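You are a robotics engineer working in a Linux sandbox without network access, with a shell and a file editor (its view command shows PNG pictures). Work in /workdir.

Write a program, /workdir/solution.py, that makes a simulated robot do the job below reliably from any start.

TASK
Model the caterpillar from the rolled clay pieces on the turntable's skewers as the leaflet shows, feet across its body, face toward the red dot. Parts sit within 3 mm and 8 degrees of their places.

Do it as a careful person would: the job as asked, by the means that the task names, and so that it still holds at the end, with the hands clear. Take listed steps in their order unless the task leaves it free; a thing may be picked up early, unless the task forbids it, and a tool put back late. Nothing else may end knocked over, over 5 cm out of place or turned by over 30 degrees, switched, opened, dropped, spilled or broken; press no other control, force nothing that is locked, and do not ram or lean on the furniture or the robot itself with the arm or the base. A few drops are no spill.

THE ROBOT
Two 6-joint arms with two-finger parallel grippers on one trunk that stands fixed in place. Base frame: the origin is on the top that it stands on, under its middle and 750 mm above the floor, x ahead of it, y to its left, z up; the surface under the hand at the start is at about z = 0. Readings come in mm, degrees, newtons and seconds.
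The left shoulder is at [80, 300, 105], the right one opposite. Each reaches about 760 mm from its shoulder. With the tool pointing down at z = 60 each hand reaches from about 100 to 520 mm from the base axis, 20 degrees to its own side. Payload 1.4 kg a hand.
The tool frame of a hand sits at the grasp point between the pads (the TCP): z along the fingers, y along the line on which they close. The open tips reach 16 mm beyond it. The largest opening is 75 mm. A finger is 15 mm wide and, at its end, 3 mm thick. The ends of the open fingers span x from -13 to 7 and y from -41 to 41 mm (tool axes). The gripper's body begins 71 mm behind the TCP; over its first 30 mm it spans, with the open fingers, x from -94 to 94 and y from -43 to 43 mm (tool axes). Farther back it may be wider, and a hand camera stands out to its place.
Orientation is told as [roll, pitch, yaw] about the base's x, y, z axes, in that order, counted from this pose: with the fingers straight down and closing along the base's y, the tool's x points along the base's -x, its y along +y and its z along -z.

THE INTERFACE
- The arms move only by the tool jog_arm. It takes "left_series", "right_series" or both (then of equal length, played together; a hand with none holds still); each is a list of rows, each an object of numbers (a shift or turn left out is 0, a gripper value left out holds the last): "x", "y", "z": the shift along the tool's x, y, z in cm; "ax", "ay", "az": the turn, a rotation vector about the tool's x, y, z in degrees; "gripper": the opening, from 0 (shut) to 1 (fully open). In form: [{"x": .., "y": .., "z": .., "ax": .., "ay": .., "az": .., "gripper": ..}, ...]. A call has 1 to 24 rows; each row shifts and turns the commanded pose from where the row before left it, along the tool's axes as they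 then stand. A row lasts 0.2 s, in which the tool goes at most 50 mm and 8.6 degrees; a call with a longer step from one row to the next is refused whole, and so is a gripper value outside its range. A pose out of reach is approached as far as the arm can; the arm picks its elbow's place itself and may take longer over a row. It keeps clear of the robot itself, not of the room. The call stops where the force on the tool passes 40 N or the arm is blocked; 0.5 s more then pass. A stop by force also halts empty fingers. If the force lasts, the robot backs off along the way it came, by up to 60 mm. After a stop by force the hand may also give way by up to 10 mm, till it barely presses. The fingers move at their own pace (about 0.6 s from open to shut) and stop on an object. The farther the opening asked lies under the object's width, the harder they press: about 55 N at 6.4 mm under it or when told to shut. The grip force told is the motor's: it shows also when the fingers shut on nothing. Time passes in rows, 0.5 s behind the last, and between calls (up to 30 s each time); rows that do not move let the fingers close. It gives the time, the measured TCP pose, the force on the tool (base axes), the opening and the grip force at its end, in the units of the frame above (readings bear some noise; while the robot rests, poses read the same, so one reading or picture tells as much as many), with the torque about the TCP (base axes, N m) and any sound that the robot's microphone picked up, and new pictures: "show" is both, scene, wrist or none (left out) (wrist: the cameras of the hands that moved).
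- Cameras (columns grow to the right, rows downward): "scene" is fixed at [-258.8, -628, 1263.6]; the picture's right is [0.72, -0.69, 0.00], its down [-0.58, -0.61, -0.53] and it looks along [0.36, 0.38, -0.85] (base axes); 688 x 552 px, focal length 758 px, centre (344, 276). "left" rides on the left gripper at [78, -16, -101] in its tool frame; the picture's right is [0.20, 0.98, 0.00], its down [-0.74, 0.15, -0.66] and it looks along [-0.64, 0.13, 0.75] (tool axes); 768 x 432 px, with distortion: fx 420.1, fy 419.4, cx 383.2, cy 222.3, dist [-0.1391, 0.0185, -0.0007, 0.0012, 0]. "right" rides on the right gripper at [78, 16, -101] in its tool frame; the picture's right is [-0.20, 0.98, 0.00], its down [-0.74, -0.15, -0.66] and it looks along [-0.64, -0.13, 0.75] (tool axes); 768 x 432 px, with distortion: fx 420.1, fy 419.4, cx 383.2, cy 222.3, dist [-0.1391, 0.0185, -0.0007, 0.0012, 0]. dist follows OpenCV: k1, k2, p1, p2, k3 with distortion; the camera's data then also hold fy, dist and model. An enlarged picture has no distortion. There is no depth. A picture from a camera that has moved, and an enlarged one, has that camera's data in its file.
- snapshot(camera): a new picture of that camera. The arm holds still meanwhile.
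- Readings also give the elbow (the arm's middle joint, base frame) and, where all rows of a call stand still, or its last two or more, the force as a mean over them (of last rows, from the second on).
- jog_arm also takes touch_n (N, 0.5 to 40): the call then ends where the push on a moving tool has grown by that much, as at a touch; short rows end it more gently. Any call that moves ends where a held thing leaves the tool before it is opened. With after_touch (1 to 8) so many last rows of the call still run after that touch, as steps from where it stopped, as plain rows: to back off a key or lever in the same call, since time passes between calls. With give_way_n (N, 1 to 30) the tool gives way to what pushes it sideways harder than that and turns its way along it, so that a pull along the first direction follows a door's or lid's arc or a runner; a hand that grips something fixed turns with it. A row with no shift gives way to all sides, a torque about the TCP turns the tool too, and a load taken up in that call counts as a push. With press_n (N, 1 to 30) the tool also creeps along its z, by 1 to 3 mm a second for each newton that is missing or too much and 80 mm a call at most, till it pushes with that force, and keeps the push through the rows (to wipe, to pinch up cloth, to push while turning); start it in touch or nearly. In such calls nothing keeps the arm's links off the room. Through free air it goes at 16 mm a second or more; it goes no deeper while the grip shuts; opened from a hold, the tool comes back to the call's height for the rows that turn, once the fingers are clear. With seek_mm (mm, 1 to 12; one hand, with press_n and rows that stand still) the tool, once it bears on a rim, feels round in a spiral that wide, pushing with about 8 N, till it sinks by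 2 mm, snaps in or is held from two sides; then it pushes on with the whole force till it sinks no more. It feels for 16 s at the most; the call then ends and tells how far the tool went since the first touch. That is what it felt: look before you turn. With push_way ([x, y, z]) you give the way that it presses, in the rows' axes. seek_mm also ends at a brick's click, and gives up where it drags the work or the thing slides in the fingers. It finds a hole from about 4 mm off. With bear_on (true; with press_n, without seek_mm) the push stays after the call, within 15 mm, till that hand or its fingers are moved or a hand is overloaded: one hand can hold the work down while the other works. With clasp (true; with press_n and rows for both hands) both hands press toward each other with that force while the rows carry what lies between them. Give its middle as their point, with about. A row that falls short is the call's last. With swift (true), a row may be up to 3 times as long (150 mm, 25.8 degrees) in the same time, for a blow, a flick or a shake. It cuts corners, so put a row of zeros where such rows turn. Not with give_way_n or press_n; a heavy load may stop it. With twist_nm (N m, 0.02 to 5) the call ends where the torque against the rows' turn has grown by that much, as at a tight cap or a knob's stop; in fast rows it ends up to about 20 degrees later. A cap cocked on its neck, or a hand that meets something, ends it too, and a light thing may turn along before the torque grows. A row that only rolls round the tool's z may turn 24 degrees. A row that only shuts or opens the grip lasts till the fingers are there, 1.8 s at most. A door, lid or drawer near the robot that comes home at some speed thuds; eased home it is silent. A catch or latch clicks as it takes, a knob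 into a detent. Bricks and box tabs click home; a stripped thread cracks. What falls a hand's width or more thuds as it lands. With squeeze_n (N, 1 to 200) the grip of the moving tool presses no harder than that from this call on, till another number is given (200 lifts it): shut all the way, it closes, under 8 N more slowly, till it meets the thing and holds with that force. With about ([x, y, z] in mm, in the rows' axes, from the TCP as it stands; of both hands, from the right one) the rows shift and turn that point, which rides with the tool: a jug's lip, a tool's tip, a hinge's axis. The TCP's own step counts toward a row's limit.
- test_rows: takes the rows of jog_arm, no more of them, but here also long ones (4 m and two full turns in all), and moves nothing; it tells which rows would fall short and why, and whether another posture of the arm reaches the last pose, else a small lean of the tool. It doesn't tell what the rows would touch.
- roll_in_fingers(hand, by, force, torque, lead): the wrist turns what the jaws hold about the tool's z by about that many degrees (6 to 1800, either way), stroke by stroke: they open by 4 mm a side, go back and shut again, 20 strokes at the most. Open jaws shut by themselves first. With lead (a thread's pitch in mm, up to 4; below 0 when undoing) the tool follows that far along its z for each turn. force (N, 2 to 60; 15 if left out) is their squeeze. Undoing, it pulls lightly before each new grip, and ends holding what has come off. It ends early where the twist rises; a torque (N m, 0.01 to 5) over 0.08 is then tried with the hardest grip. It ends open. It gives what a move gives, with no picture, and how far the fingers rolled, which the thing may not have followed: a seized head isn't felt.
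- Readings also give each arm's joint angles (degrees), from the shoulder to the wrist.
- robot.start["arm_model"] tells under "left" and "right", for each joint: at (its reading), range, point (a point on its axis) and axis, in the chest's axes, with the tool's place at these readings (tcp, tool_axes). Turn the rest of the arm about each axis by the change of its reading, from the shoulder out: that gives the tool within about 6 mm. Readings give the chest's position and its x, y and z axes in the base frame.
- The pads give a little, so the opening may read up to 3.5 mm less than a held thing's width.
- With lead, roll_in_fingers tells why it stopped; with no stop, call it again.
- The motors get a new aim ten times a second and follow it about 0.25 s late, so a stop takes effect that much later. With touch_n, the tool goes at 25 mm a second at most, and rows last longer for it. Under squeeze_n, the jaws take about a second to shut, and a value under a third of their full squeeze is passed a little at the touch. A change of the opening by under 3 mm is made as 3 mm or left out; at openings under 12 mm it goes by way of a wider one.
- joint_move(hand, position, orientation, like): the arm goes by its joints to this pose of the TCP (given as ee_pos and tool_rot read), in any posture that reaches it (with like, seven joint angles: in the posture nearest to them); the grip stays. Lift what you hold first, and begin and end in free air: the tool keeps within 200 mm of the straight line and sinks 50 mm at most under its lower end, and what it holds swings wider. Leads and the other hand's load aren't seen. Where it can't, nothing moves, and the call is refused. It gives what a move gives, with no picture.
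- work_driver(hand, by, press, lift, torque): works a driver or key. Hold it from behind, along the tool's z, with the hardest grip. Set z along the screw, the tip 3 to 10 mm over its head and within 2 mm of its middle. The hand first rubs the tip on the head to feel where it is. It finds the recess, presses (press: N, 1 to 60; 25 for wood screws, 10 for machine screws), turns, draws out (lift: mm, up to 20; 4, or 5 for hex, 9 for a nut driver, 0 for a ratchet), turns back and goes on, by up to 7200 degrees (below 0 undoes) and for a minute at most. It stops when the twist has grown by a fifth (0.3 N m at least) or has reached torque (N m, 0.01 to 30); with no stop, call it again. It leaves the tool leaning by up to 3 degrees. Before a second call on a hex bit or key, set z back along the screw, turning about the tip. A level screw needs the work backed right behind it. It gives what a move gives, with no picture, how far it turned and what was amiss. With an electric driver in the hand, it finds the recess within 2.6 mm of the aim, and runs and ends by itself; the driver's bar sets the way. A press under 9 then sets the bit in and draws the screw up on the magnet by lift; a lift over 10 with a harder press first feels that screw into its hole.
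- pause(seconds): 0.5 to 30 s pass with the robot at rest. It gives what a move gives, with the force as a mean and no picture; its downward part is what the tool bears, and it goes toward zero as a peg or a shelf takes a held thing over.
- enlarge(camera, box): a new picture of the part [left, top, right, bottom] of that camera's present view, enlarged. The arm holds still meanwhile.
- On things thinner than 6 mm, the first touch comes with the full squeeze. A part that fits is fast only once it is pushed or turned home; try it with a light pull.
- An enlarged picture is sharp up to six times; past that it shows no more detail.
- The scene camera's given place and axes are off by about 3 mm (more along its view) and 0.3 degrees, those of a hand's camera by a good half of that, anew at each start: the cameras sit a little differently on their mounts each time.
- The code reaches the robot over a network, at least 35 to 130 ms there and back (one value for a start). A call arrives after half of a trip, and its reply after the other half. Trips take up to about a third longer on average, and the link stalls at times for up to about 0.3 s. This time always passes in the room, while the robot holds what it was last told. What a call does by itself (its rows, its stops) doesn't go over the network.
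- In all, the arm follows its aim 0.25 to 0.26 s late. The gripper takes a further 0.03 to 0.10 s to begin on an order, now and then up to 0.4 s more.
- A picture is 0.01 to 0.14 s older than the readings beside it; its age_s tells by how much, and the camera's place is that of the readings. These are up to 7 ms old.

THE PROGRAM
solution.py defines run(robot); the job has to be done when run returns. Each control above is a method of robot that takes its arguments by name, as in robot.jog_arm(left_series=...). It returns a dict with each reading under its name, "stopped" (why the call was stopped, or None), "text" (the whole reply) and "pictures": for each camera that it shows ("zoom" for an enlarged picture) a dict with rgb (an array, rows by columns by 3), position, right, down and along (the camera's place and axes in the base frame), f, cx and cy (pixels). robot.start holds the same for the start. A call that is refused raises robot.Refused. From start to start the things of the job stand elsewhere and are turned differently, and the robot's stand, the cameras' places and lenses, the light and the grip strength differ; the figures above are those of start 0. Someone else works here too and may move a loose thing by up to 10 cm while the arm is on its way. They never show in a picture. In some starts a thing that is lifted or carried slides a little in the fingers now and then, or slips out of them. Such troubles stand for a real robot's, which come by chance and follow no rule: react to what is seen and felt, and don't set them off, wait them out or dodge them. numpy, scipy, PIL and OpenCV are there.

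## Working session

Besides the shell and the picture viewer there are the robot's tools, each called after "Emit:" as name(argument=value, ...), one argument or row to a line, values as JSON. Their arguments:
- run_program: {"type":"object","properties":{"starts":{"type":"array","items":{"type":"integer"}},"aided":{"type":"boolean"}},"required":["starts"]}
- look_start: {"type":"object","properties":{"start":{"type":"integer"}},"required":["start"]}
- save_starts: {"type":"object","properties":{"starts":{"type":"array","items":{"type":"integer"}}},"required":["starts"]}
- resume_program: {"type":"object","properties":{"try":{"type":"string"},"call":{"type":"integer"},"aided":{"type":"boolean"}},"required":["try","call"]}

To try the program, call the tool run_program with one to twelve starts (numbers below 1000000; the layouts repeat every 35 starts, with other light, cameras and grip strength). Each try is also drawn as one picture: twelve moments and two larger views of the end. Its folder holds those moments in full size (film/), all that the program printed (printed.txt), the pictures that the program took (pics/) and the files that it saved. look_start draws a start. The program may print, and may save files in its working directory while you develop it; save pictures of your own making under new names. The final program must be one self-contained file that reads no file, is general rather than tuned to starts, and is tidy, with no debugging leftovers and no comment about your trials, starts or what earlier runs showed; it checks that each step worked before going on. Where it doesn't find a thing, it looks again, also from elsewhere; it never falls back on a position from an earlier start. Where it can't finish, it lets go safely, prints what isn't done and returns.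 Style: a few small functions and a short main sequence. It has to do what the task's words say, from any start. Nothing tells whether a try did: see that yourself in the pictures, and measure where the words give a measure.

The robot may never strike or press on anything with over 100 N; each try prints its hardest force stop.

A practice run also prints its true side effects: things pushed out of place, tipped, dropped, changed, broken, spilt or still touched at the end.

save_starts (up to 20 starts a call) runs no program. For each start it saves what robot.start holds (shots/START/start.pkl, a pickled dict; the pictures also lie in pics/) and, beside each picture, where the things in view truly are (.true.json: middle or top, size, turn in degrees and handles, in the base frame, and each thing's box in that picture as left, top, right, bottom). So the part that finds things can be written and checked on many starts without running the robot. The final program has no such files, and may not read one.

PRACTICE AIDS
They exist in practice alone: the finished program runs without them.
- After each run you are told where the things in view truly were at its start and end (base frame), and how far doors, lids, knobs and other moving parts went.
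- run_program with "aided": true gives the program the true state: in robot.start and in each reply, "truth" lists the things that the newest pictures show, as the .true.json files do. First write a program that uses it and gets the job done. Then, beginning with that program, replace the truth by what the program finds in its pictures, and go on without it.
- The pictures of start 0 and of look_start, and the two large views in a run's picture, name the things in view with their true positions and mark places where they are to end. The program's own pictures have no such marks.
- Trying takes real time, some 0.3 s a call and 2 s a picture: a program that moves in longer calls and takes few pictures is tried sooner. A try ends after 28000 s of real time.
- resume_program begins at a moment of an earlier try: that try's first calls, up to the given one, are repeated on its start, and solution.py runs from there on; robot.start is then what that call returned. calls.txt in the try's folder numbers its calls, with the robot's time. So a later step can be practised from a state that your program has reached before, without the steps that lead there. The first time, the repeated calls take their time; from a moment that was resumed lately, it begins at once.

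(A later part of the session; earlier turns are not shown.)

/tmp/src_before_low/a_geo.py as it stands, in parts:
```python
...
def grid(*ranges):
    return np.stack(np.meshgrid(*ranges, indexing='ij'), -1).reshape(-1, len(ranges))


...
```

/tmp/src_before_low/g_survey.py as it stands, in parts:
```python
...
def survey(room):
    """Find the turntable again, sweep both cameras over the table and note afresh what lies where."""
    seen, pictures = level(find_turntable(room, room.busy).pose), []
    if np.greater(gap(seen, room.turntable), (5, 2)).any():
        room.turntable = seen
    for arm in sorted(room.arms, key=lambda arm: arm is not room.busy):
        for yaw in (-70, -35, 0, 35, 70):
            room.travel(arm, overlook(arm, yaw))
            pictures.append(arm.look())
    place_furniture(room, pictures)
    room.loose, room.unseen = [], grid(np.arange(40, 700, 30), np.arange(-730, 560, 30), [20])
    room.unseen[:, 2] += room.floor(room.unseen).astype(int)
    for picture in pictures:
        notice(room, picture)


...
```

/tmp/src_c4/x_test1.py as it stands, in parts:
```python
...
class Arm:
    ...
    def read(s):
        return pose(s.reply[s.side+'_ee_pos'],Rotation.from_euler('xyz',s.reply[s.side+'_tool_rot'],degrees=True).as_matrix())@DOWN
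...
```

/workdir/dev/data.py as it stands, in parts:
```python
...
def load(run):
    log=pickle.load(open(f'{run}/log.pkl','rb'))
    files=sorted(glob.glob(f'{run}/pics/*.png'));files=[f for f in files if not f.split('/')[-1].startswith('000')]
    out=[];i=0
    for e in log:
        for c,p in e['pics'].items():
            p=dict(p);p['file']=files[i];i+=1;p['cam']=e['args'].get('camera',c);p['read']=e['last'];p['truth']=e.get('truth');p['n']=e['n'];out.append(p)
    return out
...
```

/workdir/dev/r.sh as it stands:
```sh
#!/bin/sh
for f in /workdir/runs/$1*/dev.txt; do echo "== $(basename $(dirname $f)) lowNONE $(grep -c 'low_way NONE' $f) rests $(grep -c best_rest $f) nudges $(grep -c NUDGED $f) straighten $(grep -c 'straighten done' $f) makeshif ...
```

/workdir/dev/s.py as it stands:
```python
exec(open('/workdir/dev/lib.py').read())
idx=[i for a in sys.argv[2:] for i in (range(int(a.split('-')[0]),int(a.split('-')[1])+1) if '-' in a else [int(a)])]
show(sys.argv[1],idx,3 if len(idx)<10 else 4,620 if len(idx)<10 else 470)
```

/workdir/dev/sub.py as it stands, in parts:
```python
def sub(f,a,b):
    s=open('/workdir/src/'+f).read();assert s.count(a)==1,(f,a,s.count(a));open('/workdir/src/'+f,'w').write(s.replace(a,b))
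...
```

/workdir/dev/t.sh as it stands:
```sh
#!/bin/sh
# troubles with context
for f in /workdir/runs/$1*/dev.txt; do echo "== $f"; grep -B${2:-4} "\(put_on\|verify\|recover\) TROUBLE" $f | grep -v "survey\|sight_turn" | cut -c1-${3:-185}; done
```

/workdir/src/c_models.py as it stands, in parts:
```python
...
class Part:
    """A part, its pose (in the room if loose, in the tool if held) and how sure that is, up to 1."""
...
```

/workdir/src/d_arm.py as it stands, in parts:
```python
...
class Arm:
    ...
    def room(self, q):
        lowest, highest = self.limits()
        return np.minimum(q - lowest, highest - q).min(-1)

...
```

```bash
cd /workdir; sh dev/r.sh 049; sh dev/t.sh 049 5 200 | head -70; for s in 103 72 82 89; do echo "== $s"; grep "put_on.*DONE" runs/049_start$s/dev.txt | awk '{printf "%s%s ",$2,$5}'; echo; done
```

```text
== 049_start103 lowNONE 0 rests 2 nudges 18 straighten 1 makeshift 0 room 0 search 0 stops 0 clear 15 last: 1/2
== 049_start72 lowNONE 0 rests 5 nudges 8 straighten 2 makeshift 0 room 0 search 0 stops 0 clear 4 last: 2/5
== 049_start77 lowNONE 0 rests 2 nudges 6 straighten 2 makeshift 1 room 0 search 0 stops 1 clear 14 last: 4/4
== 049_start82 lowNONE 0 rests 4 nudges 16 straighten 2 makeshift 0 room 0 search 0 stops 0 clear 14 last: 3/4
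== 049_start85 lowNONE 0 rests 4 nudges 4 straighten 0 makeshift 0 room 0 search 0 stops 0 clear 16 last: 3/3
== 049_start89 lowNONE 0 rests 3 nudges 9 straighten 0 makeshift 4 room 0 search 16 stops 0 clear 8 last: 3/3
== /workdir/runs/049_start103/dev.txt
== /workdir/runs/049_start72/dev.txt
[232 t374 v68]    sight_seated feet q0.84 m1 at [328.3 -92.8  51.7] tilt 0 moved [-0.4 -0.  -1.1] 4.1 true [331.0, -98.0, 53.0] 0 86.0
[232 t374 v68] inspect feet True [ 0.  -0.3 -1.1  0.3  0.2 -4.1] 
[236 t383 v70]    examine feet q0.60 m2 at [114.3  46.7   9.3] tilt 14 moved [ 0.3 -1.3  2.8] 32.6 true [117.0, 39.0, 7.0] 0 154.0
[238 t394 v70] best_grasp feet 3.7 right pitch -6 slant -4 54.0
[241 t405 v71]    approach feet q0.48 m1 at [113.   46.    8.9] tilt 4 moved [-1.3 -0.7  0. ] 10.6 true [117.0, 39.0, 7.0] 0 154.0
[241 t405 v71] put_on TROUBLE Trouble the feet does not lie as it did ['put_on', 'fetch', 'take_up', 'grasp', 'approach']
== /workdir/runs/049_start77/dev.txt
[679 t1039 v209]       straight 1.5 2 err [-0.9 -0.2  1. ] 0.4deg F [-2.2 -1.3 -2.7] 50.7
[680 t1039 v210]    measure_load head q0.96 m4 at [363.7   1.4 172.4] tilt 1 moved [-0.  0.  0.] 0.0 true [370.0, 2.0, 174.0] 1 -90.0
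[687 t1046 v210]       straight 0.7 7 err [-0.1  0.4  0.4] 0.2deg F [-0.8 -0.2 -1.1] 49.5
[695 t1053 v210]       straight 1.5 8 err [-0.  -1.  -5.1] 1.2deg F [-0.5  0.2 -2. ] 49.2
[696 t1055 v210] STOP stopped in row 4 (right hand): the held thing left the tool; the commanded pose is now the measured one
[696 t1055 v210] put_on TROUBLE Stopped the right arm stopped: stopped in row 4 (right hand): the held thing left the tool; the commanded pose is now the measured one ['put_on', 'thread_on', 'straight
== /workdir/runs/049_start82/dev.txt
== /workdir/runs/049_start85/dev.txt
[180 t287 v57]    examine feet q0.98 m2 at [260.9   8.6  15.6] tilt 0 moved [-1.1  2.6 -0.9] 88.7 true [252.0, 14.0, 17.0] 0 -87.0
[182 t295 v57] best_grasp feet 2.8 right pitch 0 slant -0 54.0
[185 t305 v58]    approach feet q0.89 m1 at [261.4   8.1  16.9] tilt 0 moved [ 0.5 -0.5  0.4] 0.4 true [252.0, 13.0, 17.0] 0 -87.0
[188 t308 v58]       straight 2 3 err [-0.3  0.3  0.3] 0.2deg F [-0.8 -0.5  0.3] 64.0
[190 t310 v58]       straight 1 2 err [0.1 0.4 0.3] 0.3deg F [0.2 0.  0.4] 64.0
[193 t317 v58] put_on TROUBLE Trouble the fingers missed the feet ['put_on', 'fetch', 'take_up', 'grasp']
== /workdir/runs/049_start89/dev.txt
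[256 t400 v89] grasp_costs MAKESHIFT 20.04708806887625
[256 t400 v89] best_grasp feet 20.0 left pitch -40 slant -8 20.0
[258 t408 v90]    approach feet q0.78 m1 at [644.7 219.5   7.4] tilt 0 moved [ 2.5 -2.3  0.9] 2.4 true [640.0, 230.0, 7.0] 0 70.0
[260 t411 v90]       straight 2 2 err [ 1.6  0.6 -0.4] 0.4deg F [-3.8  0.  -0.3] 29.0
[268 t418 v90]       straight 1 8 err [ 2.  -0.8  6.6] 0.3deg F [1.1 0.6 0.4] 29.0
[270 t420 v90] put_on TROUBLE Trouble the fingers missed the feet ['put_on', 'fetch', 'take_up', 'grasp']
== 103
t179feet t336feet t388feet t465feet t514grey t568red t627cream t702brown t772bobble t826bobble t891bobble t936collar t977head t1048feeler t1225feeler 
== 72
t255feet t299feet t367feet t522feet t578grey t642red t714cream t823brown t975bobble t1032bobble t1138bobble t1174collar t1216head t1281feeler t1530feeler 
== 82
t188feet t232feet t292feet t356feet t424grey t470red t516cream t567brown t646bobble t700bobble t763bobble t815collar t907head t995feeler t1223feeler 
== 89
t190feet t238feet t300feet t730feet t786grey t838red t892cream t961brown t1033bobble t1124bobble t1190bobble t1244collar t1292head t1432feeler t1530feeler 
```

View /workdir/runs/049_start82/film.png

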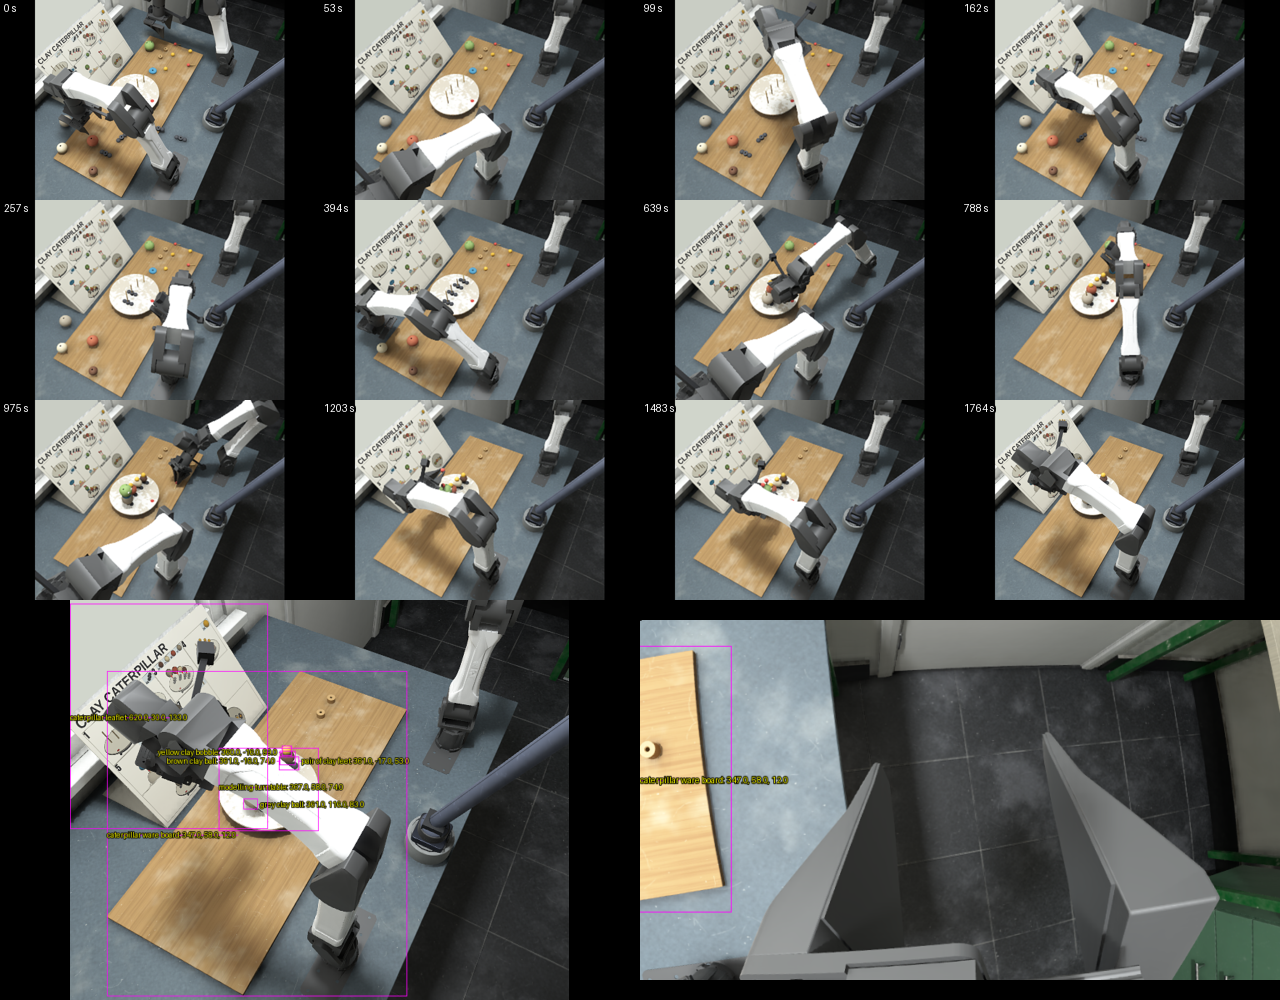

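```bash
cd /workdir && grep -n -B3 -A8 "missed" runs/049_start85/dev.txt | cut -c1-210 | head -24; awk '$0 ~ /^ *(19[0-9]|20[0-3])[ :.]/' runs/049_start85/calls.txt | cut -c1-200; grep -n -A32 "missed the feet" runs/049_start89/dev.txt | grep -v "straight\|search done" | cut -c1-200 | head -30
```

```text
68-[185 t305 v58]    approach feet q0.89 m1 at [261.4   8.1  16.9] tilt 0 moved [ 0.5 -0.5  0.4] 0.4 true [252.0, 13.0, 17.0] 0 -87.0
69-[188 t308 v58]       straight 2 3 err [-0.3  0.3  0.3] 0.2deg F [-0.8 -0.5  0.3] 64.0
70-[190 t310 v58]       straight 1 2 err [0.1 0.4 0.3] 0.3deg F [0.2 0.  0.4] 64.0
71:[193 t317 v58] put_on TROUBLE Trouble the fingers missed the feet ['put_on', 'fetch', 'take_up', 'grasp']
72-[224 t361 v72] survey 13 cream 0.70 [564 134] bobbl 0.68 [ 156 -402] colla 0.67 [214 -98] feele 0.64 [ 326 -408] feele 0.64 [ 294 -372] bobbl 0.62 [ 430 -442] feet 0.61 [256 -50] bobbl 0.60 [ 366 -400] grey 
73-[227 t378 v73] sight_turntable [-0.3  1.3  0.2 -0.1 -0.1  0. ]
74-[228 t378 v74]    sight_seated feet q0.10 m0 at [ 380.9 -203.3   55.2] tilt 1 moved [0.1 0.3 2.4] 20.3 true [382.0, -148.0, 53.0] 0 -90.0
75-[228 t378 v74] inspect feet False None 
76-[230 t380 v75] sight_turntable [-1.2  2.1  0.4 -0.1 -0.   0. ]
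77-[231 t380 v76]    sight_seated feet q0.82 m0 at [ 379.8 -108.7   51.9] tilt 0 moved [ 1.3 -0.9 -1. ] 0.3 true [372.0, -98.0, 53.0] 0 -90.0
78-[231 t380 v76] inspect feet True [ 0.9  1.4 -1.   0.1 -0.  -0.3] 
79-[233 t383 v77] sight_turntable [-0.3  0.9  0.4 -0.1 -0.  -0. ]
190 305.1 s enlarge
191 306.5 s jog_arm
192 307.2 s jog_arm
193 308.0 s jog_arm
194 309.4 s jog_arm
195 310.2 s jog_arm
196 315.0 s jog_arm
197 316.1 s jog_arm
198 317.3 s jog_arm
199 318.7 s jog_arm
200 324.2 s jog_arm
201 324.2 s enlarge
202 325.9 s jog_arm
203 326.0 s enlarge
99:[270 t420 v90] put_on TROUBLE Trouble the fingers missed the feet ['put_on', 'fetch', 'take_up', 'grasp']
100-[297 t459 v102] survey 12 bobbl 0.69 [ 164 -248] colla 0.69 [ 422 -182] feele 0.65 [ 394 -380] cream 0.64 [286 286] feele 0.64 [ 430 -334] head 0.63 [ 486 -320] bobbl 0.63 [ 432 -236] bobbl 0.58 [
101-[300 t476 v103] sight_turntable [ 0.1  0.5 -0.6  0.3 -0.1  0.1]
102-[301 t476 v104]    sight_seated feet q0.10 m0 at [368.7 -99.   52. ] tilt 1 moved [ 0.1 -0.2  0.1] 14.1 true [373.0, -52.0, 53.0] 0 92.0
103-[301 t476 v104] inspect feet False None 
104-[303 t481 v105] sight_turntable [-0.4  1.1  0.2  0.2  0.   0.3]
105-[304 t481 v106]    sight_seated feet q0.85 m1 at [373.5  34.2  52.4] tilt 0 moved [ 0.8 -0.3 -0.3] 0.5 true [367.0, 42.0, 53.0] 0 -90.0
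106-[304 t481 v106] inspect feet True [ 0.3  0.8 -0.3 -0.1  0.2 -0.5] 
107-[306 t483 v107] sight_turntable [ 1.5  2.  -0.4  0.  -0.1  0. ]
108-[307 t483 v108]    sight_seated feet q0.85 m1 at [384.5 -17.5  51.7] tilt 0 moved [ 0.5 -0.1 -0.3] 0.2 true [377.0, -8.0, 53.0] 0 -90.0
109-[307 t483 v108] inspect feet True [ 0.1  0.5 -0.3  0.   0.2 -0. ] 
110-[309 t487 v109] sight_turntable [ 0.7  1.5 -0.8  0.1  0.1 -0.1]
111-[310 t487 v110]    sight_seated feet q0.82 m0 at [380.  -61.3  51.7] tilt 0 moved [0.6 0.2 0.1] 2.5 true [373.0, -52.0, 53.0] 0 92.0
112-[310 t487 v110] inspect feet True [-0.2  0.6  0.1 -0.1  0.   2.5] 
113-[313 t492 v112]    examine feet q0.26 m0 at [391.3 -36.   62.4] tilt 75 moved [-4.7  4.   9.9] 74.6 true [373.0, -52.0, 53.0] 0 92.0
114-[337 t526 v123] survey 12 bobbl 0.71 [ 162 -250] colla 0.70 [ 420 -182] cream 0.66 [286 286] feele 0.65 [ 430 -334] bobbl 0.65 [ 432 -236] feele 0.65 [ 394 -380] head 0.64 [ 486 -320] bobbl 0.56 [
115-[340 t540 v125]    examine feet q0.32 m0 at [392.7 -30.5  42.2] tilt 30 moved [ -5.3   9.5 -10.3] 37.6 true [377.0, -8.0, 53.0] 0 -90.0
117-[345 t548 v128]    examine feet q0.26 m0 at [392.8 -33.4  52.4] tilt 77 moved [-3.2  4.6 -0.1] 76.8 true [373.0, -52.0, 53.0] 0 92.0
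119-[350 t557 v131]    examine feet q0.21 m0 at [398.3 -35.6  56.6] tilt 94 moved [-3.7  2.4  4.1] 93.8 true [373.0, -52.0, 53.0] 0 92.0
121-[355 t567 v134]    examine feet q0.24 m0 at [392.2 -34.4  59. ] tilt 80 moved [-5.8  3.6  6.5] 79.7 true [373.0, -52.0, 53.0] 0 92.0
123-[360 t575 v137]    examine feet q0.25 m0 at [393.1 -33.3  60.3] tilt 77 moved [-4.9  4.7  7.8] 77.0 true [373.0, -52.0, 53.0] 0 92.0
125-[368 t599 v140]    examine feet q0.03 m0 at [ 117.8 -381.5   11.9] tilt 92 moved [-2.2 10.5  5.4] 92.3 true [373.0, -52.0, 53.0] 0 92.0
128-[377 t627 v144]    examine feet q0.21 m0 at [395.2 -32.5  57.9] tilt 88 moved [-6.8  5.5  5.4] 88.1 true [373.0, -52.0, 53.0] 0 92.0
130-[382 t635 v147]    examine feet q0.28 m0 at [397.1 -41.1  48.3] tilt 5 moved [-0.9 -3.1 -4.2] 5.4 true [373.0, -52.0, 53.0] 0 92.0
```

```bash
cd /workdir && python3 dev/s.py 049_start85 57-58 && cp viz/m.png viz/m1.png && python3 dev/s.py 049_start89 88-90 && python3 -c "
import cv2,numpy as np
a,b=cv2.imread('viz/m1.png'),cv2.imread('viz/m.png');cv2.imwrite('viz/m.png',np.vstack([a,b]))"
```

```text
(no output)
```

View /workdir/viz/m.png

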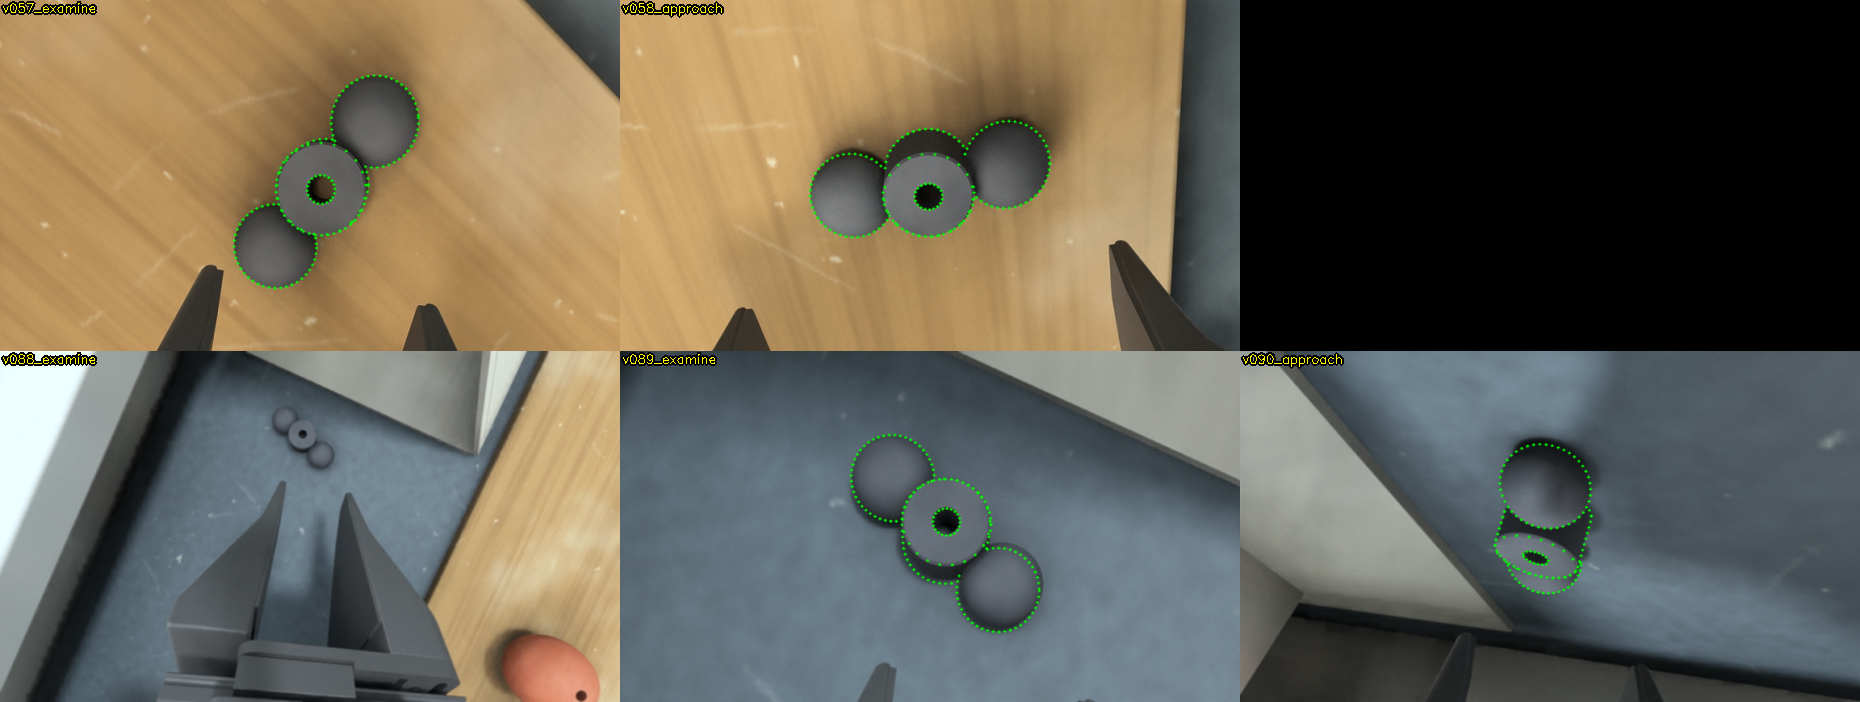

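```bash
cd /workdir && python3 - <<'E'
exec(open('dev/sub.py').read())
sub('g_survey.py',"""    room.loose, room.unseen = [], grid(np.arange(40, 700, 30), np.arange(-730, 560, 30), [20])
""","""    room.loose = [Part(part.kind, part.pose, 0.45) for part in room.loose if part.score > 0.8]
    room.unseen = grid(np.arange(40, 700, 30), np.arange(-730, 560, 30), [20])
""")
E
python3 - <<'E'
import pickle,glob,numpy as np
for d in sorted(glob.glob('/workdir/runs/04[789]_*')):
    L=pickle.load(open(d+'/log.pkl','rb'));last={}
    for e in L[-40:]:
        for t in e['truth'] or []:
            c=t['centre']
            if c[2]>50 and 'clay' in t['name']:
                k=t['name'].split()[-1][:4];tt=[x for x in e['truth'] if 'turntable' in x['name']]
                key=(t['name'],round(c[2]/3) if k!='feet' and k!='feel' else 0,round(c[1]/22) if k in('feet','feel') else 0)
                last[key]=t
    by={}
    for k,t in last.items(): by.setdefault(k[0].split()[-1],[]).append(t)
    print(d[-11:],' '.join(f"{n}:{max(min(t['tilt'],180-t['tilt']) for t in v)}" for n,v in sorted(by.items()) if n!='feeler'),'feetyaw',[round(t['yaw']%180-90) for t in by.get('feet',[])],'head',[t['yaw'] for t in by.get('head',[])][-1:])
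E
```

```text
047_start45 ball:0 bobble:0 collar:0 feet:0 head:0 feetyaw [0, 0, -1, 0] head [-89.0]
047_start46 ball:0 bobble:0 collar:0 feet:0 head:0 feetyaw [1, 0, 0, -1] head [-89.0]
047_start48 ball:0 bobble:0 collar:1 feet:0 head:1 feetyaw [0, 0, 0, 1] head [-90.0]
047_start53 ball:0 bobble:0 collar:0 feet:0 head:0 feetyaw [1, 1, 1, 1] head [-93.0]
047_start56 ball:0 bobble:0 collar:0 feet:0 head:0 feetyaw [0, 0, 0, 0] head [-91.0]
047_start57 ball:0 bobble:0 collar:0 feet:0 head:0 feetyaw [0, 0, 0, 0] head [-89.0]
048_start58 ball:0 bobble:0 collar:0 feet:0 head:0 feetyaw [1, 3, 2, 2] head [-88.0]
048_start60 ball:0 bobble:0 collar:0 feet:0 head:0 feetyaw [0, 1, 0, 0] head [-88.0]
048_start62 ball:0 bobble:0 collar:0 feet:0 head:0 feetyaw [-2, 1, 0, 0] head [-90.0]
048_start63 ball:0 bobble:0 collar:0 feet:0 head:0 feetyaw [-1, -1, -1, 1] head [-90.0]
048_start64 ball:0 bobble:0 collar:0 feet:0 head:0 feetyaw [0, -1, -2, 0] head [-90.0]
048_start65 ball:0 bobble:0 collar:0 feet:0 head:0 feetyaw [1, 0, 1, 0] head [-90.0]
048_start66 ball:0 bobble:0 collar:0 feet:0 head:0 feetyaw [72, 71, 72] head [164.0]
048_start67 ball:0 bobble:0 collar:0 feet:0 head:2 feetyaw [-2, 0, 0, 0] head [-91.0]
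048_start68 feet:0 feetyaw [0, -3, -1] head []
49_start103 ball:0 bobble:0 collar:1 feet:0 head:1 feetyaw [0, -1, -1, -1] head [-92.0]
049_start72 ball:0 bobble:0 collar:0 feet:0 head:0 feetyaw [-3, 0, -1, -4] head [-90.0]
049_start77 ball:0 bobble:0 collar:0 feet:0 head:0 feetyaw [-4, 0, -3, 0] head [-90.0]
049_start82 ball:0 bobble:0 collar:0 feet:0 head:0 feetyaw [0, -2, 2, 1] head [-87.0]
049_start85 ball:0 bobble:0 collar:0 feet:0 head:0 feetyaw [0, 0, 0, 1] head [-91.0]
049_start89 ball:0 bobble:0 collar:0 feet:0 head:0 feetyaw [0, 0, 0, 2] head [-90.0]
```

```bash
cd /workdir && grep -l Traceback runs/04*/dev.txt; awk 'length>120 {print FILENAME":"FNR": "$0}' src/[a-w]_*.py | cut -c5-; python3 -m pyflakes --version 2>&1 | head -1
```

```text
b_vision.py:126:     """Shift the model, from one pose or several, across the view by up to so many pixels to where it best meets edges."""
c_models.py:108: HEAD = ball('head', (-0.13, 0.51, 0.36), 26, 24, [top_hole(26, 12.5), top_hole(26, -12.5), eyeball(25), eyeball(-25)], 8, 360)
d_arm.py:178:         return picture.behind(self.load.kind.solids, self.tool() @ self.load.pose) if self.load and point is None else picture
e_room.py:22:     return np.min([(norm(bead[:, None, :3] - b[..., :3]) - b[..., 3]).min(1) - bead[:, 3] for bead in a.swapaxes(0, 1)], 0)
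e_room.py:52:         return TURNTABLE + [Shape(apply(part.pose, shape.points), 2.5) for part in self.built for shape in part.kind.solids]
e_room.py:99:             left = np.hstack([self.clearances(arm, batch, width, but, load) for batch in batches]) / np.reshape(wanted, (-1, 1))
e_room.py:116:         paths = np.concatenate([np.linspace(start, vias[:, 0], 10, False), np.linspace(vias[:, 0], vias[:, 1], 24, False),
e_room.py:119:             left = np.min(self.clearances(arm, paths.reshape(-1, 6), arm.width(), load=arm.load), 0).reshape(len(paths), -1)
e_room.py:124:         best = np.argmin((lengths * (1 + 60 * (1 - left[:, 1:].clip(max=45) / 45) ** 3)).sum(1) + 3000 * (left[:, 1:].min(1) < 3))
e_room.py:167:         costs = self.costs(arm, tools, arm.width(), 45, load=arm.load) + 30 * ~self.in_sight(point, point - distance * rays)
f_find.py:16:     change = norm(sample(colours, middles + spokes * (radii - band)) - sample(colours, middles + spokes * (radii + band)))
f_find.py:28:     shown[:, 1:count] = norm(np.cross(np.diff(centres[:, :count], axis=1), sights[:, 1:count])) / norm(np.diff(circles[:count, :3], axis=0))
g_survey.py:132:         needed = sum(seat.kind is part.kind for seat in SEATS) > sum(p.kind is part.kind for p in [*kept, *held, *room.built])
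g_survey.py:134:                 norm(part.pose[:2, 3] - other.pose[:2, 3]) > 0.6 * (part.kind.girth + other.kind.girth) for other in kept):
h_plan.py:68:     costs = np.array([way_costs(room, arm, [raised(tools, h), withdrawn(raised(tools, h))], widths) + h / 2 for h in heights])
h_plan.py:135:     free = np.minimum((norm(spots[:, None] - beads[:, :3]) - beads[:, 3]).min(1), norm(spots - room.turntable[:3, 3]) - 118)
h_plan.py:149:     costs = {i: costs[i] + min(grasp_costs(room, Part(kind, settled(room, kind, poses[i])), onward)[1].min(), DETOUR + 10)
h_plan.py:162:     spare = min([2.5] + [(knob - p.pose[:3, 3]) @ way / 2 - 10.2 for p in behind])  # the finger wedges in between the knobs
h_plan.py:167:     askew = 50 * abs(tools[:, :3, 1] @ np.cross(Z, way)) + 20 * tools[:, 2, 1] ** 2 + (angle(tools[:, :3, 2], -Z) / 60) ** 2
i_task.py:65:     """Bring open fingers before a part and see that it lies as planned; gives the arm, its goal and the part's width."""
i_task.py:105:     arm.errors[16:19] -= 0.3 * np.clip(arm.load.pose[1, 3], -1, 1) * arm.given_mount[1, :3]  # it is midway between the pads
i_task.py:278:     near = [other for other in room.built if other.kind in (FEET, HEAD, FEELER) and gap(other.pose, seat.pose)[0] < within]
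i_task.py:371:     print(f'Not done. Missing: {missing}. Not seen to sit true: {askew}.' if missing or askew else 'The caterpillar is done.')
python3.13: No module named pyflakes
```

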